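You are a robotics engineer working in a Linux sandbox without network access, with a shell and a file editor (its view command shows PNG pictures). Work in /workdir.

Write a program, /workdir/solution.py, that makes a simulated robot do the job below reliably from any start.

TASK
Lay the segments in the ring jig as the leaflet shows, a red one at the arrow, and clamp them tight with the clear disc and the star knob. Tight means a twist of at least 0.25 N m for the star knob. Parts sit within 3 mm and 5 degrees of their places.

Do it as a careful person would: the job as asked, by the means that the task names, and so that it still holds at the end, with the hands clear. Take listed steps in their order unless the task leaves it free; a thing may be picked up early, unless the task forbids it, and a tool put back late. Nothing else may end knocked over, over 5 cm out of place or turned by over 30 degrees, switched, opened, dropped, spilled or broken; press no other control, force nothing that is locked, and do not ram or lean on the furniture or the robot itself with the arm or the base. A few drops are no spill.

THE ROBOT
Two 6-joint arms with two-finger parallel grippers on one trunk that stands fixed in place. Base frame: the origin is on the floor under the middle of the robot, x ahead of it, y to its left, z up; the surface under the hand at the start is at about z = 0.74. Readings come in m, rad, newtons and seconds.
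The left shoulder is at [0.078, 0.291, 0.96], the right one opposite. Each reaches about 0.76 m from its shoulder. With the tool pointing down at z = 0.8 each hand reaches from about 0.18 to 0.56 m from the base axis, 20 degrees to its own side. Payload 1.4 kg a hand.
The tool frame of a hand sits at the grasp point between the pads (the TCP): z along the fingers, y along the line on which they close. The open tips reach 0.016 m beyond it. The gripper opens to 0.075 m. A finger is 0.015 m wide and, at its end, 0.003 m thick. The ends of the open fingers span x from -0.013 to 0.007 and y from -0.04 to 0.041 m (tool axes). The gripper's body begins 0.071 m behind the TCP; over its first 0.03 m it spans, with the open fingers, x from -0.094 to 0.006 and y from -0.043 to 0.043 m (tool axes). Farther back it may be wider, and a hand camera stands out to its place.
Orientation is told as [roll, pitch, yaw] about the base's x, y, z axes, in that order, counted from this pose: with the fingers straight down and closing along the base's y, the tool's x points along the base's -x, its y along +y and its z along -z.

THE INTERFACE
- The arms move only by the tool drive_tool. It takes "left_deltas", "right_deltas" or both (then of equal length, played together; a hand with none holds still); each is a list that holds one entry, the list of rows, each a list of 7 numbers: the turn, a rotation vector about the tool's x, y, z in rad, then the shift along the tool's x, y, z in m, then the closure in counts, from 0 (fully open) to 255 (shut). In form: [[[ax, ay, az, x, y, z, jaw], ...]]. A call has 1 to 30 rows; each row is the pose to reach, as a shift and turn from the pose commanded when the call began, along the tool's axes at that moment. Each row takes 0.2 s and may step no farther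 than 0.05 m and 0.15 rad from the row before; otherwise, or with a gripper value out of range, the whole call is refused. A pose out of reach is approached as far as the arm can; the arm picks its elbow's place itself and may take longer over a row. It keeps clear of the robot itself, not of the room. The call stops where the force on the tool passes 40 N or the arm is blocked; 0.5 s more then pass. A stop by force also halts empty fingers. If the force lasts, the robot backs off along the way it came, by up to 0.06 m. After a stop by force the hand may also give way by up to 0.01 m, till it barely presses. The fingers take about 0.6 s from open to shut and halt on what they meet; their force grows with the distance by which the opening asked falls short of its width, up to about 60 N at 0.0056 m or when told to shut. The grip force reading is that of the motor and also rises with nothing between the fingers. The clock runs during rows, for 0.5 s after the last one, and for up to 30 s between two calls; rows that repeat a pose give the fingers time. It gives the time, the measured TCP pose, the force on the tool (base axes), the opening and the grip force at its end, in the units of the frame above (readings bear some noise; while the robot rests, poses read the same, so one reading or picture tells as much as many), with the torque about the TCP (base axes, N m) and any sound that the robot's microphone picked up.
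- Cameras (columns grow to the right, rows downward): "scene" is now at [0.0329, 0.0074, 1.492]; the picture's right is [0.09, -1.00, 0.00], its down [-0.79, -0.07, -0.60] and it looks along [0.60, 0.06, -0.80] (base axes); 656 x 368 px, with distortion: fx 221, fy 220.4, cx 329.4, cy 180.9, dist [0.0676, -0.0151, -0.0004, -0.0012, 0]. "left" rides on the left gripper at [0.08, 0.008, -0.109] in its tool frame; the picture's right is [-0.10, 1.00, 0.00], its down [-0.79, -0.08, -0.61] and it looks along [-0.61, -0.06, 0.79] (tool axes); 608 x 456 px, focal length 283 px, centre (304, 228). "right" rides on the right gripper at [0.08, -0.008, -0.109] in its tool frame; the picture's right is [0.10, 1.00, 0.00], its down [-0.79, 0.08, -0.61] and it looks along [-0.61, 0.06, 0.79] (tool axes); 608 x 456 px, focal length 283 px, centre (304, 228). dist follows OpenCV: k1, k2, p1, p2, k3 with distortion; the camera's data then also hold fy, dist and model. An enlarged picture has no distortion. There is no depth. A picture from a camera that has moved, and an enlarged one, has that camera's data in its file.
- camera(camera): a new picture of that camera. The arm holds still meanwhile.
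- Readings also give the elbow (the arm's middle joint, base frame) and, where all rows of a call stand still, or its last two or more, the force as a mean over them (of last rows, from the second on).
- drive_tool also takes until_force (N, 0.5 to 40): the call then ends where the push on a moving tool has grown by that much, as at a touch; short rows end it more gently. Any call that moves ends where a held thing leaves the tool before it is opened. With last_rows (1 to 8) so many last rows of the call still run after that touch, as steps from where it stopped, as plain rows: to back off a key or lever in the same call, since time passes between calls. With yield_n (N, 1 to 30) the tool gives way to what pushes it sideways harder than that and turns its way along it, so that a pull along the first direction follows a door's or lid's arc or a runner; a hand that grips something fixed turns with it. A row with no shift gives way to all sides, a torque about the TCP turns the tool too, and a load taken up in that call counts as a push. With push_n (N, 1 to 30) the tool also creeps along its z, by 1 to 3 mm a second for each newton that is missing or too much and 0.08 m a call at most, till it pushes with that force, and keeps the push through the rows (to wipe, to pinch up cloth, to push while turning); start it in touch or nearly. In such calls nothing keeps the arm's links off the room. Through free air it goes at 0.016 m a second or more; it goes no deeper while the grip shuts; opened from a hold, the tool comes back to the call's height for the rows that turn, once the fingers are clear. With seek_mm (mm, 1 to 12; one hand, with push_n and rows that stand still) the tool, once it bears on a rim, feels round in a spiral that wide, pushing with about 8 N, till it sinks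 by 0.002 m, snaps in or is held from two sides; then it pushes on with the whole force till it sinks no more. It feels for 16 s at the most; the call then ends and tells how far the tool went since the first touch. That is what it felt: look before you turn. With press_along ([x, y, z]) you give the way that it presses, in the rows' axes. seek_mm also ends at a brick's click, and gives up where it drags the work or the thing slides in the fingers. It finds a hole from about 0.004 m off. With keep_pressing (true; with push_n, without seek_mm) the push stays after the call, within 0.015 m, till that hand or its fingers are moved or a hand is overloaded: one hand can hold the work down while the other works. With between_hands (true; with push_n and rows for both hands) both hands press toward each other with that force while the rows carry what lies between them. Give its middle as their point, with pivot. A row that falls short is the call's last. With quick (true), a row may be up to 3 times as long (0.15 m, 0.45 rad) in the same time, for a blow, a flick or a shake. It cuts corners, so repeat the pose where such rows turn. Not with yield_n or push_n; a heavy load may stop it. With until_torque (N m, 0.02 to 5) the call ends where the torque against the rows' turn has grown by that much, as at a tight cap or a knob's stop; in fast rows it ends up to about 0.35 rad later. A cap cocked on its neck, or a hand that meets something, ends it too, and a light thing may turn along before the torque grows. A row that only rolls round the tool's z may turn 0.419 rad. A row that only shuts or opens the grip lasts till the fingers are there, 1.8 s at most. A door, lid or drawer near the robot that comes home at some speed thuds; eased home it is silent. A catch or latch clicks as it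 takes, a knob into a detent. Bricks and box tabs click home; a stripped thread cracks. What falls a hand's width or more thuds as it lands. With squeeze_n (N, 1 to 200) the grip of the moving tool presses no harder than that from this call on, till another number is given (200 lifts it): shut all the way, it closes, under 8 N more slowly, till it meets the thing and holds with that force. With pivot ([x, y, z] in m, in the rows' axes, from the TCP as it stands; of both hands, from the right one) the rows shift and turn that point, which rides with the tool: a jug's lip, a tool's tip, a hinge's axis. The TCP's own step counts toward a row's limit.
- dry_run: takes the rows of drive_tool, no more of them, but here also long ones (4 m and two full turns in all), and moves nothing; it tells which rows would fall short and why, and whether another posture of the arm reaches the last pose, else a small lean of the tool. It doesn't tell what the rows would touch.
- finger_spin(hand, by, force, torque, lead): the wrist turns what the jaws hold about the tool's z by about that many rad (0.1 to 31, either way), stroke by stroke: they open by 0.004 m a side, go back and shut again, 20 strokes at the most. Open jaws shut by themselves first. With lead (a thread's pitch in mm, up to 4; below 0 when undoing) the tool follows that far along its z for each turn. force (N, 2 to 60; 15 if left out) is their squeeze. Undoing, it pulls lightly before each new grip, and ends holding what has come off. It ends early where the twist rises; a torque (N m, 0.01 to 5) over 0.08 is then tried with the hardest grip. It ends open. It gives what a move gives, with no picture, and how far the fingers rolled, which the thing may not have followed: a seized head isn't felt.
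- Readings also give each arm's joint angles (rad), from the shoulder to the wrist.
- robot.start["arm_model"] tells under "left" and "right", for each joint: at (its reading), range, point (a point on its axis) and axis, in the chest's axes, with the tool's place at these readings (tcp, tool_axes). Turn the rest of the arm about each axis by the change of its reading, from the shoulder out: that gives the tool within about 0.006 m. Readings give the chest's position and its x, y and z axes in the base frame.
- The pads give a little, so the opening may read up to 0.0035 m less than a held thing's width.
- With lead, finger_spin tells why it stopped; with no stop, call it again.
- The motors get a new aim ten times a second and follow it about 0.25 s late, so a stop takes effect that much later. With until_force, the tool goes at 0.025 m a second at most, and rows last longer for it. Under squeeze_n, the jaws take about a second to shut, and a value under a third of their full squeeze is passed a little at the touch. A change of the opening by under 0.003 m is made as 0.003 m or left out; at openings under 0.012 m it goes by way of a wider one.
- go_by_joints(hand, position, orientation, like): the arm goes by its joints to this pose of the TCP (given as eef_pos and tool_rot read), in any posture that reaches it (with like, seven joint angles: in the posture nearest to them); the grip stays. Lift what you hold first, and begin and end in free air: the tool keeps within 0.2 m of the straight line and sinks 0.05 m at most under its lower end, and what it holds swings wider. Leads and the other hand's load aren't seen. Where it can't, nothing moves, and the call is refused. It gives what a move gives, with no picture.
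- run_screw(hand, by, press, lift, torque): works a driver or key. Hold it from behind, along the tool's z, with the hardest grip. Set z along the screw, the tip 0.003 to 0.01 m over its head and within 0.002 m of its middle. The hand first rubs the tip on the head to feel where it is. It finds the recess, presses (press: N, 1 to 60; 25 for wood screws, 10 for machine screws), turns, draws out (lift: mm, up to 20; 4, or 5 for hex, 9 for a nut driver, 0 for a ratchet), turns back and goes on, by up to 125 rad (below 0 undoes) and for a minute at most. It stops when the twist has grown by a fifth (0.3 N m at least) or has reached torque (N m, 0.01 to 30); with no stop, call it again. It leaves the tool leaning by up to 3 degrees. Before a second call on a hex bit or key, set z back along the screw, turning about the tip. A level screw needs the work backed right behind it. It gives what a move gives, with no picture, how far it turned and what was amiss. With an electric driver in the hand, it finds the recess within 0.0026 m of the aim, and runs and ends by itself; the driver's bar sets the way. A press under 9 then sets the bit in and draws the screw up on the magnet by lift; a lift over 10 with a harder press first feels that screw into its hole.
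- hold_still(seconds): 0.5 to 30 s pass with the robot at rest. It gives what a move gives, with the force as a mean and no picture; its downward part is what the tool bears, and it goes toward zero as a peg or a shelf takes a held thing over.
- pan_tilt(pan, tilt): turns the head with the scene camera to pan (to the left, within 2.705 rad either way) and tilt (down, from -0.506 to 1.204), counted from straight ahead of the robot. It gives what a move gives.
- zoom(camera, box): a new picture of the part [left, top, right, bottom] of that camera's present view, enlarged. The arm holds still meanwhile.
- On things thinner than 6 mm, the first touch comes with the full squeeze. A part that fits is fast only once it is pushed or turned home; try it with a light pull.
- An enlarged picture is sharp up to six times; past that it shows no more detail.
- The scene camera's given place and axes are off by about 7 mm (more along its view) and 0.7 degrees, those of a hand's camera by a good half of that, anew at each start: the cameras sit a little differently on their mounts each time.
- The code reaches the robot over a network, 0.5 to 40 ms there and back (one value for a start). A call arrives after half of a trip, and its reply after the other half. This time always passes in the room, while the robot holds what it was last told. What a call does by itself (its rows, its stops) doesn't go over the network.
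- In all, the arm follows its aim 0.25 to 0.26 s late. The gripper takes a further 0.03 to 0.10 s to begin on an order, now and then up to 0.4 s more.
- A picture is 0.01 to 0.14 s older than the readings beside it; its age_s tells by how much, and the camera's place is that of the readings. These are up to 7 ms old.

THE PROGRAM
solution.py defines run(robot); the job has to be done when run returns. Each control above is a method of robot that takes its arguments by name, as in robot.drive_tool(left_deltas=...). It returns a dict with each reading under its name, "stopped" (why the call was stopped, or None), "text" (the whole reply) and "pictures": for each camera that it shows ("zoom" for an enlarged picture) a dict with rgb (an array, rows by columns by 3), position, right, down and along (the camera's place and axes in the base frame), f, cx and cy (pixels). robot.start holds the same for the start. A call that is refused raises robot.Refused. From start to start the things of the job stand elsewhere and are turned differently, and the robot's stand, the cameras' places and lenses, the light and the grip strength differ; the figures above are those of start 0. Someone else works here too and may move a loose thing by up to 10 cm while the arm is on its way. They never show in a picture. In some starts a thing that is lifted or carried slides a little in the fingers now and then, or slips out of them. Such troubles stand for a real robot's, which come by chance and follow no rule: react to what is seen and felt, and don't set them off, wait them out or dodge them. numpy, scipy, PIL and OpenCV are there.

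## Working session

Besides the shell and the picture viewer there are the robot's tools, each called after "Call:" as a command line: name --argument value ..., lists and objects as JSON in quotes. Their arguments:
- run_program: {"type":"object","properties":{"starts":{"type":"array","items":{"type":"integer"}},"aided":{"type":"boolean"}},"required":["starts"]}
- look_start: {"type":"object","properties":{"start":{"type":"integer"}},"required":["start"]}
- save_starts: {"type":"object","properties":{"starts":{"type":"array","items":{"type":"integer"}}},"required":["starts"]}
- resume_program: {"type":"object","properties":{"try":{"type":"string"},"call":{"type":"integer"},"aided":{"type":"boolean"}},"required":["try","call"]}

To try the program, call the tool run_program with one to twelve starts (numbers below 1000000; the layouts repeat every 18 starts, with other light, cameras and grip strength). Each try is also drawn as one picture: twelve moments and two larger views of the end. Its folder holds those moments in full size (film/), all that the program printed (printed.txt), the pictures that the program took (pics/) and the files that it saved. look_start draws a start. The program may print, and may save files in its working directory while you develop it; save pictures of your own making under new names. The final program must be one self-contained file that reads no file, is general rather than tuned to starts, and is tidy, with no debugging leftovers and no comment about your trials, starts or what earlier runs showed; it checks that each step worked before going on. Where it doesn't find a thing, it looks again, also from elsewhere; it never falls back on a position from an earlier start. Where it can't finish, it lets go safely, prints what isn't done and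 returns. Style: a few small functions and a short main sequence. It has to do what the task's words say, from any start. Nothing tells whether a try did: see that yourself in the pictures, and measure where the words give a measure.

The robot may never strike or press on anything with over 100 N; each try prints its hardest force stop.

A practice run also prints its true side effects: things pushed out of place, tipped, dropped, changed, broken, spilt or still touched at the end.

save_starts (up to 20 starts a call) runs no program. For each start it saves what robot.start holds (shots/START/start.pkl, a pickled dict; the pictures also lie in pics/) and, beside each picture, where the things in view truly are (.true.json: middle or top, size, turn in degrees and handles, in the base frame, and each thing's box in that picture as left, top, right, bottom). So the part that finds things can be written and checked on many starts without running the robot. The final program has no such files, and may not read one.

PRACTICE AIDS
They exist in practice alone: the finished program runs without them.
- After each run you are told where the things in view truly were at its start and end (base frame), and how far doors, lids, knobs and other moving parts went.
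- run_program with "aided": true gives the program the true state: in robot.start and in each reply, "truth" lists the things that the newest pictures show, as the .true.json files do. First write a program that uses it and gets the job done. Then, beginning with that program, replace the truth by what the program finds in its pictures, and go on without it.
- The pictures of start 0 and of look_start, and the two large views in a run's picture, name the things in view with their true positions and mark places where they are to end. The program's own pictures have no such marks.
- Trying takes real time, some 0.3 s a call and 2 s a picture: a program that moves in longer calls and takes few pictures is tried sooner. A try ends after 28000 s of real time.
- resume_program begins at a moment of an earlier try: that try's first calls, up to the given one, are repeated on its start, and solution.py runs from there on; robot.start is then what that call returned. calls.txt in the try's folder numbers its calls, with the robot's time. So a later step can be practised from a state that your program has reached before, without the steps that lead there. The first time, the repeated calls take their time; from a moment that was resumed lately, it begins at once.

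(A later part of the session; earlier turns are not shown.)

```bash
cd /workdir; ls; wc -l src/*.py; cat src/a_geom.py src/b_shapes.py
```

```text
cal_006_start7.pkl
devlog.txt
exp_base.txt
exp_collect.txt
jig_g.pkl
jigfit.py
kin0.py
mont.py
pics
runs
shots
solution.py
src
start0
summ.py
t1.py
t10.py
t11.py
t12.py
t2.py
t3.py
t4.py
t5.py
t6.py
t7.py
t8.py
t9.py
v
   99 src/a_geom.py
   67 src/b_shapes.py
  117 src/c_view.py
  130 src/d_arm.py
   68 src/e_cal.py
  481 total
"""Lays the wood segments in the ring jig and clamps them with the clear disc and the star knob."""
import itertools

import cv2
import numpy as np
from scipy.ndimage import map_coordinates
from scipy.optimize import least_squares
from scipy.spatial.transform import Rotation

# ---------------------------------------------------------------- poses

X, Y, Z = np.eye(3)
DOWN = np.diag([-1.0, 1.0, -1.0])  # tool axes with the fingers straight down
rad, norm, inv = np.radians, np.linalg.norm, np.linalg.inv


def turn(vector):
    vector = np.array(vector, float)
    return Rotation.from_rotvec(vector.reshape(-1, 3)).as_matrix().reshape(vector.shape + (3,))


def about(axis, angle):
    return turn(np.multiply.outer(angle, axis))


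def rotvec(rot):
    return Rotation.from_matrix(rot.reshape(-1, 3, 3)).as_rotvec().reshape(rot.shape[:-1])


def frame(rot=np.eye(3), pos=(0, 0, 0)):
    rot, pos = np.asarray(rot), np.asarray(pos, float)
    pose = np.zeros(np.broadcast_shapes(rot.shape[:-2], pos.shape[:-1]) + (4, 4))
    pose[..., :3, :3], pose[..., :3, 3], pose[..., 3, 3] = rot, pos, 1
    return pose


def nudge(six):
    return frame(turn(six[..., :3]), six[..., 3:])


def shifted(pose, by):
    return frame(pos=by) @ pose


def apply(pose, points):
    return points @ np.swapaxes(pose[..., :3, :3], -1, -2) + pose[..., None, :3, 3]


def wrap(angle):
    return (angle + np.pi) % (2 * np.pi) - np.pi


def yaw_of(pose):
    return np.arctan2(pose[..., 1, 0], pose[..., 0, 0])


def unit(v):
    return v / np.maximum(norm(v, axis=-1, keepdims=True), 1e-12)


class Linkage:
    """Closed-form kinematics in six angles: swing, shoulder, elbow, wrist pitch, wrist side, roll."""

    def __init__(self, model, chest):
        used = [0, 1, 3, 4, 5, 6]
        point, axis = np.array(model['point'])[used] + chest, unit(np.array(model['axis'])[used])
        tool = frame(Rotation.from_matrix(np.transpose(model['tool_axes'])).as_matrix(), np.add(model['tcp'], chest))
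        wrist = point[5] + axis[5] * ((point[4] - point[5]) @ axis[5])
        self.foot = np.r_[point[0, :2], point[1, 2]]
        self.jut = norm(point[1] - self.foot)
        self.links = norm(np.diff([*point[1:4], wrist], axis=0), axis=1)
        self.wrist = apply(inv(tool), wrist[None])[0]
        sense = np.sign([axis[0, 2], 1, 1, 1, axis[4] @ np.cross(axis[3], tool[:3, 2]), axis[5] @ tool[:3, 2]])
        spans = np.array(model['range'])[used] - np.array(model['at'])[used, None]
        self.low, self.high = np.sort(self.angles(tool)[:, None] + sense[:, None] * spans, axis=1).T

    def angles(self, pose):
        """The elbow-up solution; the elbow's angle is 0 where the pose is out of reach."""
        rot = pose[..., :3, :3]
        wrist = rot @ self.wrist + pose[..., :3, 3] - self.foot
        swing = np.arctan2(wrist[..., 1], wrist[..., 0])
        rot = about(Z, -swing) @ rot
        pitch = np.arctan2(rot[..., 0, 2], rot[..., 2, 2]) % (2 * np.pi)
        side = -np.arcsin(np.clip(rot[..., 1, 2], -1, 1))
        roll = np.arctan2(rot[..., 1, 0], rot[..., 1, 1])
        upper, fore, neck = self.links
        out = np.hypot(wrist[..., 0], wrist[..., 1]) - self.jut - neck * np.sin(pitch)
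        up = wrist[..., 2] - neck * np.cos(pitch)
        elbow = np.arccos(np.clip((out ** 2 + up ** 2 - upper ** 2 - fore ** 2) / (2 * upper * fore), -1, 1))
        shoulder = np.arctan2(out, up) - np.arctan2(fore * np.sin(elbow), upper + fore * np.cos(elbow))
        return np.stack([swing, shoulder, elbow, pitch - shoulder - elbow, side, roll], -1)

    def pose(self, angles):
        pitches = np.cumsum(angles[..., 1:4], -1)
        swing = about(Z, angles[..., 0])
        wrist = np.multiply.outer(self.jut + np.sin(pitches) @ self.links, X) \
            + np.multiply.outer(np.cos(pitches) @ self.links, Z)
        rot = swing @ about(Y, pitches[..., 2]) @ about(X, angles[..., 4]) @ about(Z, angles[..., 5])
        return frame(rot, self.foot + (swing @ wrist[..., None])[..., 0] - rot @ self.wrist)


# ---------------------------------------------------------------- the things' shapes

TABLE = 0.74
BOARD = 0.018  # thickness of the two boards
FLOOR, RIM, STUD_TOP = 0.0164, 0.024, 0.071  # heights on the jig
PATTERN = ['red', 'pale', 'dark', 'pale'] * 3  # the pockets, from the arrow on
LAYING_ORDER = ['red', 'dark', 'pale']


class Shape:
    """Sample points on a body's edges, with the edge's direction and the normals of its two faces."""

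    def __init__(self, edges, corners=None, bright=False):
        self.points, self.along, self.face_a, self.face_b = (np.concatenate(part) for part in zip(*edges))
        self.corners, self.bright = corners, bright


def edge(start, end, face_a, face_b, count, inset=0.1):
    steps = np.linspace(inset, 1 - inset, count) if count > 1 else np.array([0.5])
    return [start + np.outer(steps, end - start)] + [np.tile(v, (count, 1)) for v in (unit(end - start), face_a, face_b)]


def ring(radius, height, count, phase=0.0):
    angles = phase + np.arange(count) * 2 * np.pi / count
    return np.c_[radius * np.cos(angles), radius * np.sin(angles), np.full(count, height)]


def loop(corners, face, count, inset=0.1):
    """The edges round a level face; the face lies to the left of the way from corner to corner."""
    return [edge(a, b, face, unit(np.cross(b - a, Z)), count, inset) for a, b in zip(corners, np.roll(corners, -1, 0))]


def segment_shape():
    """A wedge with its width along x, its wide side toward +y, and its thickness along z."""
    top = np.array([[0.019, 0.015, 0.01], [-0.019, 0.015, 0.01], [-0.01096, -0.015, 0.01], [0.01096, -0.015, 0.01]])
    bottom = top * [1, 1, -1]
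    sides = unit(np.cross(np.roll(top, -1, 0) - top, Z))
    uprights = [edge(bottom[i], top[i], sides[i], sides[i - 1], 5, 0.15) for i in range(4)]
    return Shape(loop(top, Z, 7) + loop(bottom, -Z, 7) + uprights, np.r_[top, bottom])


def jig_shape():
    """The bright tops of the walls and of the plate; the arrow lies on +x."""
    edges = loop(ring(0.0921, FLOOR, 48), Z, 1)
    for apothem, way in ((0.042, -1), (0.046, 1), (0.080, -1), (0.084, 1)):
        edges += loop(ring(apothem / np.cos(rad(15)), RIM, 12, rad(15))[::way], Z, 4, 0.15)
    for spoke in ring(1.0, 0, 12, rad(15)):
        for way in (1, -1):
            side = np.cross(spoke, Z) * way
            start, end = (r * spoke + 0.0005 * side + RIM * Z for r in (0.048, 0.082)[::way])
            edges.append(edge(start, end, Z, side, 3, 0.2))
    return Shape(edges, bright=True)


SEGMENT, JIG = segment_shape(), jig_shape()
POCKETS = frame(about(Z, rad(30) * np.arange(12) - np.pi / 2), ring(0.063, FLOOR + 0.01, 12))

# Slices through a finger, tip first: z, the span in x and the thickness.
FINGER = np.array([[0.016, -0.005, 0.007, 0.003], [-0.010, -0.031, 0.007, 0.008], [-0.030, -0.053, 0.007, 0.018],
                   [-0.049, -0.094, 0.007, 0.027], [-0.070, -0.094, 0.007, 0.027]])


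def finger_corners(opening, side):
    return np.array([[[x, side * (opening / 2 + y), z] for x in (x0, x1) for y in (0, thick)]
                     for z, x0, x1, thick in FINGER])
```

```bash
cd /workdir; cat src/c_view.py src/d_arm.py
```

```text
# ---------------------------------------------------------------- pictures and edge fitting

FREE = np.array([1, 1, 1, 0.1, 0.1, 0.1])  # how far a fit may stray: three turns, three shifts
RESTING = np.array([0.003, 0.003, 1, 0.1, 0.1, 0.0003])


def camera_pose(picture):
    axes = np.c_[picture['right'], picture['down'], picture['along']]
    return frame(Rotation.from_matrix(axes).as_matrix(), picture['position'])


def sample(image, pixels):
    grid = pixels.reshape(-1, 2).astype(np.float32)
    padded = np.resize(grid, (len(grid) // 512 + 1, 512, 2))
    values = cv2.remap(image, padded, None, cv2.INTER_LINEAR, borderMode=cv2.BORDER_REPLICATE)
    return values.reshape((-1,) + image.shape[2:])[:len(grid)].reshape(pixels.shape[:-1] + image.shape[2:])


class View:
    """A picture with the pose of its camera. tone holds log brightness, redness and yellowness."""

    def __init__(self, picture, pose):
        self.rgb, self.f, self.pose = picture['rgb'], picture['f'], pose
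        self.middle = np.array([picture['cx'], picture['cy']]) - 0.5
        red, green, blue = np.log(cv2.GaussianBlur(self.rgb.astype(np.float32), (0, 0), 0.8) + 12).transpose(2, 0, 1)
        self.tone = np.dstack([(red + green + blue) / 3, red - green, green - blue])
        self.hidden = np.ones(self.rgb.shape[:2], np.uint8)
        self.hidden[3:-3, 3:-3] = 0

    def pixels(self, points):
        local = (points - self.pose[:3, 3]) @ self.pose[:3, :3]
        return local[..., :2] / np.maximum(local[..., 2:], 1e-3) * self.f + self.middle

    def ground(self, pixels, height):
        """Where the rays through these pixels meet the level plane at that height."""
        flat = (np.asarray(pixels, float) - self.middle) / self.f
        rays = flat @ self.pose[:3, :2].T + self.pose[:3, 2]
        return self.pose[:3, 3] + rays * (height - self.pose[2, 3]) / rays[..., 2:]

    def outline(self, points, grow=0):
        """The mask of the convex hull of these points."""
        mask = np.zeros_like(self.hidden)
        hull = cv2.convexHull(np.clip(self.pixels(points.reshape(-1, 3)) * 8, -1e5, 1e5).astype(np.int32))
        cv2.fillConvexPoly(mask, hull, 1, shift=3)
        return cv2.dilate(mask, np.ones((2 * grow + 1,) * 2, np.uint8))

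    def hide(self, points):
        self.hidden |= self.outline(points, 2)


def find_edges(view, shape, poses, reach):
    """For each pose and sample point: the way across the edge, the offset to the nearest strong edge, its strength."""
    points = apply(poses, shape.points)
    spin = np.swapaxes(poses[:, :3, :3], 1, 2)
    pixels = view.pixels(points)
    tangent = unit(view.pixels(points + 1e-4 * shape.along @ spin) - pixels)
    across = np.stack([-tangent[..., 1], tangent[..., 0]], -1)
    steps = np.linspace(-reach, reach, 2 * max(4, int(reach)) + 1)
    lines = pixels[:, :, None] + steps[:, None] * across[:, :, None]
    tone = view.tone[..., 0] if shape.bright else view.tone
    change = sample(tone, lines - 0.7 * across[:, :, None]) - sample(tone, lines + 0.7 * across[:, :, None])
    contrast = np.maximum(change, 0) if shape.bright else np.sqrt(change ** 2 @ np.float32([1, 5, 5]))
    peaks = (contrast[..., 1:-1] >= contrast[..., :-2]) & (contrast[..., 1:-1] > contrast[..., 2:])
    merit = peaks * np.sqrt(contrast[..., 1:-1]) * np.exp(-(steps[1:-1] / reach) ** 2)
    best = merit.argmax(-1)
    before, peak, after = (np.take_along_axis(contrast, best[..., None] + i, -1)[..., 0] for i in range(3))
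    between = np.clip(0.5 * (before - after) / np.minimum(before - 2 * peak + after, -1e-6), -0.5, 0.5)
    to_camera = unit(view.pose[:3, 3] - points)
    facing = np.maximum((shape.face_a @ spin * to_camera).sum(-1), (shape.face_b @ spin * to_camera).sum(-1))
    seen = (facing > 0.03) & (sample(view.hidden, pixels) == 0)
    strength = seen * (merit.max(-1) > 0) * peak ** 2 / (peak ** 2 + 0.05 ** 2)
    return points, across, steps[best + 1] + between * (steps[1] - steps[0]), strength, seen


def fit(view, shape, guesses, reaches, leeway=FREE):
    """Pulls each guess onto the picture's edges. Gives the poses and the share of their edges that were found."""
    guesses = guesses.reshape(-1, 4, 4)
    poses = guesses.copy()
    for reach in reaches:
        points, across, offset, strength, seen = find_edges(view, shape, poses, reach)
        local = (points - view.pose[:3, 3]) @ view.pose[:3, :3]
        depth = np.maximum(local[..., 2:], 1e-3)
        slope = np.concatenate([across, -(across * local[..., :2]).sum(-1, keepdims=True) / depth], -1)
        slope = slope * view.f / depth @ view.pose[:3, :3].T
        rows = np.concatenate([np.cross(points - poses[:, None, :3, 3], slope), slope], -1)
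        strayed = np.c_[rotvec(poses[:, :3, :3] @ np.swapaxes(guesses[:, :3, :3], 1, 2)), (poses - guesses)[:, :3, 3]]
        step, scatter = np.zeros((len(poses), 6)), reach / 4
        for _ in range(3):
            miss = offset - (rows @ step[..., None])[..., 0]
            weighted = np.swapaxes(rows, 1, 2) * (strength / (scatter ** 2 + miss ** 2))[:, None]
            step = np.linalg.solve(weighted @ rows + np.diag(leeway ** -2.0),
                                   weighted @ offset[..., None] - (strayed / leeway ** 2)[..., None])[..., 0]
        poses = frame(turn(step[:, :3]) @ poses[:, :3, :3], poses[:, :3, 3] + step[:, 3:])
    _, _, offset, strength, seen = find_edges(view, shape, poses, 2.5)
    return poses, (strength * np.exp(-(offset / 0.9) ** 2)).sum(1) / np.maximum(seen.sum(1), len(shape.points) / 6)


def best_fit(view, shape, guesses, reach, leeway=FREE):
    """A rough fit from every guess, then a fine one from the most promising."""
    poses, scores = fit(view, shape, guesses, [reach, reach, reach * 0.7, reach * 0.5], leeway)
    poses, scores = fit(view, shape, poses[np.argsort(-scores)[:5]], [4, 3, 2.5, 2], leeway)
    return poses[scores.argmax()], scores.max()


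def around(pose, xs, ys, yaws=(0,)):
    """That pose shifted and turned on the table by all these amounts."""
    x, y, yaw = np.array(list(itertools.product(xs, ys, yaws)), float).T
    return frame(about(Z, yaw) @ pose[:3, :3], pose[:3, 3] + np.c_[x, y, 0 * x])


def zoom_box(pixel, width, size):
    """A box of the picture's own proportions round a pixel, kept inside the picture."""
    half = np.minimum(width / size[0], 1) * np.array(size) / 2
    middle = np.clip(pixel, half, np.array(size) - half)
    return np.r_[middle - half, middle + half].round().astype(int).tolist()


# ---------------------------------------------------------------- the arms

OPEN = 0.075
FRICTION = np.array([0.003, 0.015, 0.010, 0.009, 0.005, 0.008])  # how far each joint trails its aim, rad


class Trouble(Exception):
    """A step that didn't work out; the job looks again and goes on."""


class Arm:
    """One arm. Its poses are true ones: the readings, corrected by what its camera has seen of the jig."""

    def __init__(self, robot, side):
        self.robot, self.side, self.reply = robot, side, robot.start
        self.link = Linkage(robot.start['arm_model'][side], robot.start['chest position'])
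        self.aim, self.opening = self.angles, OPEN
        self.picture = robot.start['pictures'][side]
        self.base, self.offsets = np.eye(4), np.zeros(6)
        self.mount = self.told_mount = inv(self.link.pose(self.angles)) @ camera_pose(self.picture)
        self.rest = self.link.angles(frame(DOWN, self.link.foot + [0.19, 0, 0.03]))

    @property
    def angles(self):
        rot = Rotation.from_euler('xyz', self.reply[self.side + '_tool_rot']).as_matrix() @ DOWN
        return self.link.angles(frame(rot, self.reply[self.side + '_eef_pos']))

    @property
    def pose(self):
        return self.pose_at(self.angles)

    @property
    def width(self):
        return self.reply[self.side + '_grip_width']

    def pose_at(self, angles):
        return self.base @ self.link.pose(angles + self.offsets)

    def angles_for(self, pose):
        return self.link.angles(inv(self.base) @ pose) - self.offsets

    def leeway(self, pose):
        """How far the joints stay from their ends and the elbow from straight, in rad; below 0 is out of reach."""
        angles = self.angles_for(pose)
        ends = np.minimum(angles - self.link.low, self.link.high - angles).min(-1) - 0.06
        return np.minimum(ends, angles[..., 2] + min(self.offsets[2], 0) - 0.3)

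    def drive(self, path, **options):
        """Plays a list of joint aims as rows."""
        for first in range(0, len(path), 30):
            part = np.array(path[first:first + 30])
            steps = inv(self.link.pose(self.aim)) @ self.link.pose(part)
            jaw = np.full(len(part), round(255 * (1 - np.clip(self.opening / OPEN, 0, 1))))
            rows = np.c_[rotvec(steps[:, :3, :3]), steps[:, :3, 3], jaw].tolist()
            self.reply = self.robot.drive_tool(**{self.side + '_deltas': [rows]}, **options)
            self.aim = self.angles if self.reply['stopped'] else part[-1]
            if self.reply['stopped']:
                raise Trouble(f"the {self.side} arm was stopped: {self.reply['stopped']}")

    def rows_to(self, start, end, pace):
        poses = self.link.pose(np.linspace(start, end, 21))
        shift = norm(np.diff(poses[:, :3, 3], axis=0), axis=1).max()
        spin = norm(rotvec(np.swapaxes(poses[:-1, :3, :3], 1, 2) @ poses[1:, :3, :3]), axis=1).max()
        return list(np.linspace(start, end, int(20 * max(shift / pace, spin / 0.14)) + 2)[1:])

    def go(self, *waypoints, pace=0.04):
        """Goes through these joint angles at pace metres a row, aiming ahead by what friction will take off."""
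        path, passed = [self.aim], self.angles
        for angles in waypoints:
            path += self.rows_to(path[-1], angles + FRICTION * np.tanh((angles - passed) / FRICTION), pace)
            passed = angles
        self.drive(path[1:])

    def settle(self, pose, sideways=0.001, upright=0.002, tries=8):
        """Shifts the aim until the tool has come to rest at that pose."""
        goal = self.angles_for(pose)
        for _ in range(tries):
            miss = self.pose[:3, 3] - pose[:3, 3]
            skew = norm(rotvec(self.pose[:3, :3].T @ pose[:3, :3]))
            if norm(miss[:2]) < sideways and abs(miss[2]) < upright and skew < 0.015:
                return
            ahead = np.clip(self.aim - goal + 0.8 * (goal - self.angles), -3.5 * FRICTION, 3.5 * FRICTION)
            self.drive(self.rows_to(self.aim, goal + ahead, 0.01) + [goal + ahead])

    def grip(self, opening):
        self.opening = opening
        self.drive([self.aim])

    def park(self):
        """Goes to the rest pose, which also tells again where the arm's aim is."""
        self.go(self.rest)
        pose = self.link.pose(self.rest)
        self.reply = self.robot.go_by_joints(hand=self.side, position=pose[:3, 3].tolist(), orientation=[0, 0, 0])
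        self.aim = self.rest

    def look(self, point=None, span=None):
        """A view of the hand's camera, whole or span metres wide round a point, with the gripper marked as hidden."""
        self.reply = self.robot.hold_still(seconds=0.5)
        tool = self.pose
        if point is None:
            picture = self.robot.camera(camera=self.side)['pictures'][self.side]
        else:
            whole = View(self.picture, tool @ self.mount)
            width = whole.f * span / ((point - whole.pose[:3, 3]) @ whole.pose[:3, 2])
            box = zoom_box(whole.pixels(point), width, whole.rgb.shape[1::-1])
            picture = self.robot.zoom(camera=self.side, box=box)['pictures']['zoom']
        view = View(picture, tool @ self.mount)
        fingers = np.array([finger_corners(self.width, side) for side in (-1, 1)])
        for finger, level in itertools.product(fingers, range(len(FINGER) - 1)):
            view.hide(apply(tool, finger[level:level + 2].reshape(-1, 3)))
        view.hide(apply(tool, np.array(list(itertools.product((-0.094, 0.007), (-0.06, 0.06), (-0.055, -0.12))))))
        return view

    def calibrate(self, sightings, tips=None):
        """Fits the arm's base, joint offsets and camera mount to camera poses seen and to the open fingertips."""
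        angles, cameras = map(np.array, zip(*sightings))
        scale = np.r_[[0.01] * 3, [0.006] * 3, [0.05] * 6, [0.006] * 3, [0.004] * 3]

        def misses(x):
            self.base, self.offsets, self.mount = nudge(x[:6]), x[6:12], self.told_mount @ nudge(x[12:])
            tools = inv(cameras @ inv(self.mount)) @ self.pose_at(angles)
            parts = [x / scale, rotvec(tools[:, :3, :3]) / 0.002, tools[:, :3, 3] / 0.0006]
            if tips is not None:
                local = apply(inv(self.mount), np.array([[0.007, -0.0387, 0.016], [0.007, 0.0387, 0.016]]))
                parts.append((local[:, :2] / local[:, 2:] - tips) / 0.001)
            return np.concatenate([part.ravel() for part in parts])

        return misses(least_squares(misses, np.zeros(18), x_scale=scale, loss='soft_l1', f_scale=2).x)[18:]
```

```bash
cd /workdir; cat src/e_cal.py devlog.txt exp_collect.txt; cat mont.py summ.py
```

```text
def fingertips(views):
    """The two fingertips as rays of the camera: the top ends of what is dark in most pictures."""
    bright = np.percentile([view.rgb.max(2) for view in views], 80, axis=0).astype(np.float32)
    bright = cv2.resize(bright, None, fx=4, fy=4, interpolation=cv2.INTER_CUBIC)
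    body = cv2.resize(views[0].hidden, None, fx=4, fy=4, interpolation=cv2.INTER_NEAREST)[20:-20, 20:-20] > 0
    level = (np.median(bright[20:-20, 20:-20][body]) + np.median(bright[20:-20, 20:-20][~body])) / 2
    _, labels, stats, _ = cv2.connectedComponentsWithStats((bright < level).astype(np.uint8))
    rows, columns = np.nonzero(labels == 1 + stats[1:, cv2.CC_STAT_AREA].argmax())
    tips = []
    for half in (columns < bright.shape[1] / 2, columns >= bright.shape[1] / 2):
        top = rows[half].min()
        tips.append([columns[half][rows[half] < top + 4].mean() + 0.5, top])
    return (np.array(tips) / 4 - 0.5 - views[0].middle) / views[0].f


def jig_viewpoints(arm, jig, count):
    """Joint angles, as unlike as can be, from which the hand's camera sees the jig above the fingers."""
    yaw, lean, roll, distance = np.array(list(itertools.product(
        rad(np.arange(0, 360, 30)), rad([0, 15, 30, 45]), rad(np.arange(0, 360, 20)), (0.23, 0.28, 0.33)))).T
    rot = about(Z, yaw) @ about(Y, lean) @ about(Z, roll) @ DOWN
    sight = arm.mount[:3, 3] + np.outer(distance, [-0.38, 0, 0.925])
    poses = frame(rot, jig[:3, 3] + RIM * Z - (rot @ sight[..., None])[..., 0])
    cameras = (poses @ arm.mount)[:, :3, 3]
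    steep = unit(cameras - jig[:3, 3])[:, 2] > 0.7
    free = (poses[:, 2, 3] > TABLE + 0.13) & (np.minimum(poses[:, 0, 3], cameras[:, 0]) > 0.25) \
        & (np.maximum(poses[:, 0, 3], cameras[:, 0]) < 0.55)
    choices = arm.angles_for(poses[steep & free & (arm.leeway(poses) > 0.1)])
    weighted = choices * [3, 2, 1, 1, 3, 1]
    chosen = [norm(weighted - weighted.mean(0), axis=1).argmax()]
    while len(chosen) < count:
        chosen.append(norm(weighted[:, None] - weighted[chosen], axis=2).min(1).argmax())
    return sorted(choices[chosen], key=lambda angles: angles[5])


def calibrate(arm, jig):
    """Looks at the jig from several postures, to learn where the hand and its camera truly are."""
    views, sightings = [], []
    for angles in jig_viewpoints(arm, jig, 8):
        arm.go(angles)
        view = arm.look()
        span = np.arange(-4, 5) * 0.008 if len(sightings) < 3 else np.arange(-1, 2) * 0.006
        seen, score = best_fit(view, JIG, around(jig, span, span), 7, np.array([0.1] * 3 + [0.03] * 3))
        print('cal', arm.side, round(score, 2), (seen - jig)[:3, 3].round(4))  # DEV
        views.append(view)
        if score > 0.4:
            sightings.append((arm.angles, jig @ inv(seen) @ view.pose))
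            arm.calibrate(sightings)
    misses = arm.calibrate(sightings, fingertips(views))
    print('cal', np.sqrt((misses[:-4] ** 2).mean()).round(2), misses[-4:].round(1), arm.offsets.round(3), arm.base[:3, 3].round(4), arm.mount[:3, 3].round(4))  # DEV
    arm.park()


class Head:
    """The scene camera, aimed at the work once; what it sees of the jig corrects its pose."""

    def __init__(self, robot):
        self.robot, self.fix = robot, np.eye(4)
        robot.pan_tilt(pan=-0.15, tilt=1.0)
        self.picture = robot.camera(camera='scene')['pictures']['scene']

    def look(self, point, span):
        whole = View(self.picture, self.fix @ camera_pose(self.picture))
        width = whole.f * span / ((point - whole.pose[:3, 3]) @ whole.pose[:3, 2])
        box = zoom_box(whole.pixels(point), width, whole.rgb.shape[1::-1])
        picture = self.robot.zoom(camera='scene', box=box)['pictures']['zoom']
        return View(picture, self.fix @ camera_pose(picture))
class Logged:
    """dev only: records every call"""
    def __init__(s, robot):
        s._r = robot; s.start = robot.start; s.Refused = robot.Refused; s.log = [('start', {}, robot.start)]
    def __getattr__(s, name):
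        f = getattr(s._r, name)
        def g(**k):
            r = f(**k); s.log.append((name, k, r)); return r
        return g
    def save(s):
        import pickle
        pickle.dump(s.log, open('log.pkl', 'wb'))

def run(robot):
    import pickle, time
    robot = Logged(robot)
    truth = robot.start['truth']
    arms = [Arm(robot, s) for s in ('left', 'right')]
    for a in arms: a.park()
    head = Head(robot)
    tj = [t for t in truth if t['name'] == 'ring jig'][0]
    jig = frame(about(Z, rad(tj['yaw'] - 90)), tj['centre'][:2] + [TABLE])
    v = head.look(jig[:3, 3] + .02 * Z, 0.36)
    seen, score = best_fit(v, JIG, around(jig, np.arange(-2, 3) * .005, np.arange(-2, 3) * .005), 7, np.array([0.1] * 3 + [0.03] * 3))
    print('scene', score, (seen - jig)[:3, 3], rotvec(seen[:3, :3] @ jig[:3, :3].T))
    head.fix = jig @ inv(seen)
    out = {'jig': jig, 'truth': truth, 'scene': [], 'hand': []}
    for dy, span in ((-.0, 1.15), (.24, .72), (-.28, .62)):
        v = head.look(np.array([.47, jig[1, 3] + dy, TABLE]), span); out['scene'].append((robot.log[-1][2]['pictures']['zoom'], v.pose))
    for a in arms:
        t0 = time.time(); calibrate(a, jig); print('time', time.time() - t0)
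    things = [t for t in truth if 'wood' in t['name']]
    things = sorted(things, key=lambda t: -abs(t['tilt']))[:7] + [t for t in truth if t['name'] in ('star knob', 'press disc')]
    rng = np.random.default_rng(0)
    for a in arms:
        for t in things:
            c = np.array(t['centre'])
            if (c[1] > 0.0) != (a.side == 'left'): continue
            for it in range(3000):
                G = frame(about(Z, rng.uniform(-3.2, 3.2)) @ about(Y, rng.uniform(-1, 1) * min(.7, it * .003)) @ DOWN, c + [0, 0, .075])
                if a.leeway(G) > .05 and (G @ a.mount)[1, 3] < .38: break
            else: continue
            a.go(a.angles_for(shifted(G, [0, 0, .03])), a.angles_for(G))
            v = a.look(c, .15 if 'wood' in t['name'] else .2)
            out['hand'].append((robot.log[-1][2]['pictures']['zoom'], v.pose, v.hidden, t))
            a.go(a.angles_for(shifted(G, [0, 0, .05])))
        a.park()
    pickle.dump(out, open('data.pkl', 'wb'))
    robot.save()
import sys,cv2,numpy as np
def mont(ims,cols,w=None,out='v/m.png'):
    ims=[cv2.imread(i) if isinstance(i,str) else i for i in ims]
    w=w or ims[0].shape[1]
    ims=[cv2.resize(i,(w,int(i.shape[0]*w/i.shape[1])),interpolation=cv2.INTER_AREA if w<i.shape[1] else cv2.INTER_CUBIC) for i in ims]
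    h=max(i.shape[0] for i in ims)
    rows=(len(ims)+cols-1)//cols
    M=np.zeros((rows*h,cols*w,3),np.uint8)
    for k,i in enumerate(ims): M[k//cols*h:k//cols*h+i.shape[0],k%cols*w:k%cols*w+w]=i
    cv2.imwrite(out,M)
if __name__=='__main__':
    mont(sys.argv[3:],int(sys.argv[1]),int(sys.argv[2]))
import json,glob,pickle
for s in range(18):
    th={}
    for c in ['scene','right','left']:
        for t in json.load(open(f'shots/{s}/pics/000_{c}.true.json'))['things']:
            th[(t['name'],tuple(t['centre']))]=t
    d=pickle.load(open(f'shots/{s}/start.pkl','rb'))
    print('== start',s,d['head pan, tilt'],d['chest position'],d['left_eef_pos'],d['right_eef_pos'],d['pictures']['scene']['f'],d['pictures']['left']['f'],d['pictures']['left']['rgb'].shape,d['pictures']['scene']['rgb'].shape)
    for k,t in sorted(th.items()):
        print('  ',t['name'],t['centre'],t['size'],t['yaw'],t['tilt'],t['foot_top_z'],{a:b for a,b in t.items() if a not in('name','centre','size','yaw','tilt','foot_top_z','box')} or '')
```

View /workdir/start0/pics/000_scene.png

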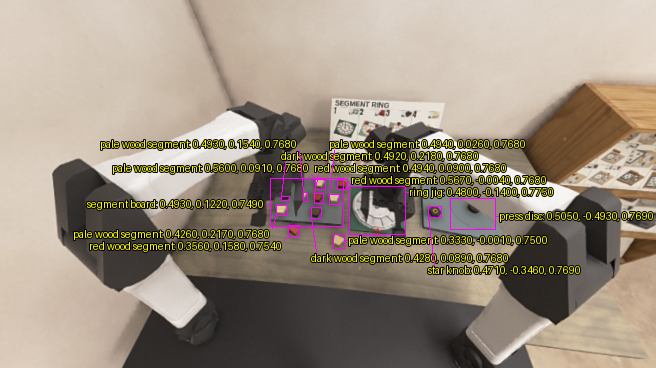

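```bash
cd /workdir; python3 summ.py | awk '/== start (0|1|6|12|14) /{p=1} /== start/{if(!($3==0||$3==1||$3==6||$3==12||$3==14))p=0} p' | cut -c1-200; ls runs; ls runs/004_start1/pics | head -30
```

```text
== start 0 [0.094, 0.922] [0.0001, 0.0001, 0.9601] [0.2965, 0.152, 0.9968] [0.3128, -0.113, 0.9723] 221.0 282.7 (456, 608, 3) (368, 656, 3)
   dark wood segment [0.428, 0.089, 0.768] [0.038, 0.03, 0.02] -95.0 0 [0.758, 0.778] 
   dark wood segment [0.492, 0.218, 0.768] [0.038, 0.03, 0.02] -85.0 0 [0.758, 0.778] 
   dark wood segment [0.554, 0.171, 0.768] [0.038, 0.03, 0.02] -62.0 0 [0.758, 0.778] 
   pale wood segment [0.333, -0.001, 0.75] [0.038, 0.03, 0.02] -112.0 0 [0.74, 0.76] 
   pale wood segment [0.426, 0.217, 0.768] [0.038, 0.03, 0.02] -85.0 0 [0.758, 0.778] 
   pale wood segment [0.493, 0.154, 0.768] [0.038, 0.03, 0.02] -92.0 0 [0.758, 0.778] 
   pale wood segment [0.494, 0.026, 0.768] [0.038, 0.03, 0.02] -89.0 0 [0.758, 0.778] 
   pale wood segment [0.545, 0.242, 0.768] [0.038, 0.03, 0.02] 117.0 0 [0.758, 0.778] 
   pale wood segment [0.56, 0.091, 0.768] [0.038, 0.03, 0.02] -95.0 0 [0.758, 0.778] 
   press disc [0.505, -0.493, 0.769] [0.156, 0.156, 0.022] 1.0 0 [0.758, 0.78] 
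   red wood segment [0.356, 0.158, 0.754] [0.038, 0.03, 0.02] -115.0 90 [0.732, 0.776] 
   red wood segment [0.494, 0.09, 0.768] [0.038, 0.03, 0.02] -95.0 0 [0.758, 0.778] 
   red wood segment [0.567, -0.004, 0.768] [0.038, 0.03, 0.02] -15.0 0 [0.758, 0.778] 
   ring jig [0.48, -0.14, 0.775] [0.2, 0.2, 0.071] -90.0 0 [0.74, 0.811] 
   segment board [0.493, 0.122, 0.749] [0.26, 0.2, 0.018] -89.0 0 [0.74, 0.758] 
   star knob [0.471, -0.346, 0.769] [0.042, 0.042, 0.023] -97.0 0 [0.758, 0.781] 
== start 1 [-0.23, 1.007] [0.0, 0.0001, 0.9601] [0.2568, 0.0926, 1.0095] [0.2754, -0.1894, 1.0295] 270.3 282.7 (456, 608, 3) (368, 656, 3)
   dark wood segment [0.424, -0.012, 0.768] [0.038, 0.03, 0.02] -96.0 0 [0.758, 0.778] 
   dark wood segment [0.471, 0.173, 0.754] [0.038, 0.03, 0.02] -158.0 90 [0.732, 0.776] 
   dark wood segment [0.617, 0.038, 0.754] [0.038, 0.03, 0.02] 83.0 90 [0.732, 0.776] 
   pale wood segment [0.363, 0.1, 0.755] [0.038, 0.03, 0.02] 106.0 90 [0.74, 0.77] 
   pale wood segment [0.366, -0.054, 0.75] [0.038, 0.03, 0.02] -8.0 0 [0.74, 0.76] 
   pale wood segment [0.49, 0.052, 0.768] [0.038, 0.03, 0.02] -93.0 0 [0.758, 0.778] 
   pale wood segment [0.511, -0.074, 0.768] [0.038, 0.03, 0.02] -1.0 0 [0.758, 0.778] 
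   pale wood segment [0.576, 0.16, 0.763] [0.038, 0.03, 0.02] 45.0 38 [0.74, 0.785] 
   pale wood segment [0.583, -0.019, 0.768] [0.038, 0.03, 0.02] 18.0 0 [0.758, 0.778] 
   press disc [0.456, -0.584, 0.769] [0.156, 0.156, 0.022] -132.0 0 [0.758, 0.78] 
   red wood segment [0.424, 0.052, 0.768] [0.038, 0.03, 0.02] -93.0 0 [0.758, 0.778] 
   red wood segment [0.49, -0.012, 0.768] [0.038, 0.03, 0.02] -96.0 0 [0.758, 0.778] 
   red wood segment [0.582, -0.079, 0.768] [0.038, 0.03, 0.02] -170.0 0 [0.758, 0.778] 
   ring jig [0.48, -0.24, 0.775] [0.2, 0.2, 0.071] -90.0 0 [0.74, 0.811] 
   segment board [0.49, 0.02, 0.749] [0.26, 0.2, 0.018] -90.0 0 [0.74, 0.758] 
   star knob [0.487, -0.432, 0.769] [0.042, 0.042, 0.023] -180.0 0 [0.758, 0.781] 
== start 6 [-0.227, 1.04] [-0.0, -0.0001, 0.9602] [0.3072, 0.1287, 0.9742] [0.3008, -0.1458, 0.9733] 217.2 282.7 (456, 608, 3) (368, 656, 3)
   dark wood segment [0.418, 0.044, 0.768] [0.038, 0.03, 0.02] -18.0 0 [0.758, 0.778] 
   dark wood segment [0.503, 0.163, 0.768] [0.038, 0.03, 0.02] -89.0 0 [0.758, 0.778] 
   dark wood segment [0.629, 0.107, 0.754] [0.038, 0.03, 0.02] 88.0 90 [0.732, 0.776] 
   pale wood segment [0.348, -0.048, 0.75] [0.038, 0.03, 0.02] -8.0 0 [0.74, 0.76] 
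   pale wood segment [0.414, 0.182, 0.768] [0.038, 0.03, 0.02] 27.0 0 [0.758, 0.778] 
   pale wood segment [0.494, -0.029, 0.768] [0.038, 0.03, 0.02] -93.0 0 [0.758, 0.778] 
   pale wood segment [0.5, 0.099, 0.768] [0.038, 0.03, 0.02] -96.0 0 [0.758, 0.778] 
   pale wood segment [0.563, 0.233, 0.754] [0.038, 0.03, 0.02] 162.0 90 [0.732, 0.776] 
   pale wood segment [0.591, 0.03, 0.768] [0.038, 0.03, 0.02] -173.0 0 [0.758, 0.778] 
   press disc [0.52, -0.504, 0.769] [0.156, 0.156, 0.022] -166.0 0 [0.758, 0.78] 
   red wood segment [0.376, 0.148, 0.755] [0.038, 0.03, 0.02] 63.0 90 [0.74, 0.77] 
   red wood segment [0.497, 0.035, 0.768] [0.038, 0.03, 0.02] -99.0 0 [0.758, 0.778] 
   red wood segment [0.56, -0.032, 0.768] [0.038, 0.03, 0.02] -86.0 0 [0.758, 0.778] 
   ring jig [0.464, -0.203, 0.775] [0.2, 0.2, 0.071] 88.0 0 [0.74, 0.811] 
   segment board [0.498, 0.067, 0.749] [0.26, 0.2, 0.018] -93.0 0 [0.74, 0.758] 
   star knob [0.408, -0.351, 0.769] [0.042, 0.042, 0.023] -5.0 0 [0.758, 0.781] 
== start 12 [-0.251, 1.028] [0.0, -0.0001, 0.9599] [0.2618, 0.0754, 1.0053] [0.2784, -0.1833, 1.0317] 246.1 282.7 (456, 608, 3) (368, 656, 3)
   dark wood segment [0.439, 0.03, 0.768] [0.038, 0.03, 0.02] -100.0 0 [0.758, 0.778] 
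   dark wood segment [0.54, 0.154, 0.768] [0.038, 0.03, 0.02] -68.0 0 [0.758, 0.778] 
   dark wood segment [0.633, 0.056, 0.754] [0.038, 0.03, 0.02] 66.0 90 [0.732, 0.776] 
   pale wood segment [0.348, -0.056, 0.75] [0.038, 0.03, 0.02] -141.0 0 [0.74, 0.76] 
   pale wood segment [0.49, -0.052, 0.768] [0.038, 0.03, 0.02] -29.0 0 [0.758, 0.778] 
   pale wood segment [0.504, 0.215, 0.754] [0.038, 0.03, 0.02] 137.0 90 [0.732, 0.776] 
   pale wood segment [0.545, 0.091, 0.768] [0.038, 0.03, 0.02] 161.0 0 [0.758, 0.778] 
   pale wood segment [0.6, 0.013, 0.768] [0.038, 0.03, 0.02] -164.0 0 [0.758, 0.778] 
   pale wood segment [0.607, 0.15, 0.768] [0.038, 0.03, 0.02] -33.0 0 [0.758, 0.778] 
   press disc [0.48, -0.556, 0.769] [0.156, 0.156, 0.022] -20.0 0 [0.758, 0.78] 
   red wood segment [0.361, 0.108, 0.75] [0.038, 0.03, 0.02] -156.0 180 [0.74, 0.76] 
   red wood segment [0.505, 0.025, 0.768] [0.038, 0.03, 0.02] -100.0 0 [0.758, 0.778] 
   red wood segment [0.593, -0.063, 0.768] [0.038, 0.03, 0.02] -53.0 0 [0.758, 0.778] 
   ring jig [0.512, -0.231, 0.775] [0.2, 0.2, 0.071] 0.0 0 [0.74, 0.811] 
   segment board [0.508, 0.057, 0.749] [0.26, 0.2, 0.018] -94.0 0 [0.74, 0.758] 
   star knob [0.455, -0.42, 0.769] [0.042, 0.042, 0.023] -89.0 0 [0.758, 0.781] 
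== start 14 [-0.068, 0.958] [0.0001, 0.0001, 0.96] [0.3231, 0.0929, 0.9728] [0.3041, -0.1358, 0.9732] 247.5 282.7 (456, 608, 3) (368, 656, 3)
   dark wood segment [0.437, 0.003, 0.768] [0.038, 0.03, 0.02] 96.0 0 [0.758, 0.778] 
   dark wood segment [0.512, 0.122, 0.768] [0.038, 0.03, 0.02] 72.0 0 [0.758, 0.778] 
   dark wood segment [0.551, 0.047, 0.768] [0.038, 0.03, 0.02] -92.0 0 [0.758, 0.778] 
   pale wood segment [0.359, -0.105, 0.754] [0.038, 0.03, 0.02] -80.0 90 [0.732, 0.776] 
   pale wood segment [0.422, 0.116, 0.768] [0.038, 0.03, 0.02] -88.0 0 [0.758, 0.778] 
   pale wood segment [0.463, -0.079, 0.768] [0.038, 0.03, 0.02] 76.0 0 [0.758, 0.778] 
   pale wood segment [0.486, 0.05, 0.768] [0.038, 0.03, 0.02] -95.0 0 [0.758, 0.778] 
   pale wood segment [0.578, 0.163, 0.755] [0.038, 0.03, 0.02] -107.0 90 [0.74, 0.77] 
   pale wood segment [0.624, -0.038, 0.758] [0.038, 0.03, 0.02] -107.0 131 [0.74, 0.776] 
   press disc [0.495, -0.544, 0.769] [0.156, 0.156, 0.022] -89.0 0 [0.758, 0.78] 
   red wood segment [0.365, 0.081, 0.754] [0.038, 0.03, 0.02] -104.0 90 [0.732, 0.776] 
   red wood segment [0.483, -0.014, 0.768] [0.038, 0.03, 0.02] -98.0 0 [0.758, 0.778] 
   red wood segment [0.546, -0.081, 0.768] [0.038, 0.03, 0.02] -85.0 0 [0.758, 0.778] 
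   ring jig [0.48, -0.24, 0.775] [0.2, 0.2, 0.071] -90.0 0 [0.74, 0.811] 
   segment board [0.484, 0.018, 0.749] [0.26, 0.2, 0.018] -92.0 0 [0.74, 0.758] 
   star knob [0.415, -0.387, 0.769] [0.042, 0.042, 0.023] 61.0 0 [0.758, 0.781] 
002_start1
003_start0
004_start1
004_start12
004_start14
004_start2
004_start6
005_start0
006_start7
007_start7
008_start7
000_left.json
000_left.png
000_right.json
000_right.png
000_scene.json
000_scene.png
004_scene.json
004_scene.png
005_zoom.json
005_zoom.png
006_zoom.json
006_zoom.png
007_zoom.json
007_zoom.png
008_zoom.json
008_zoom.png
```

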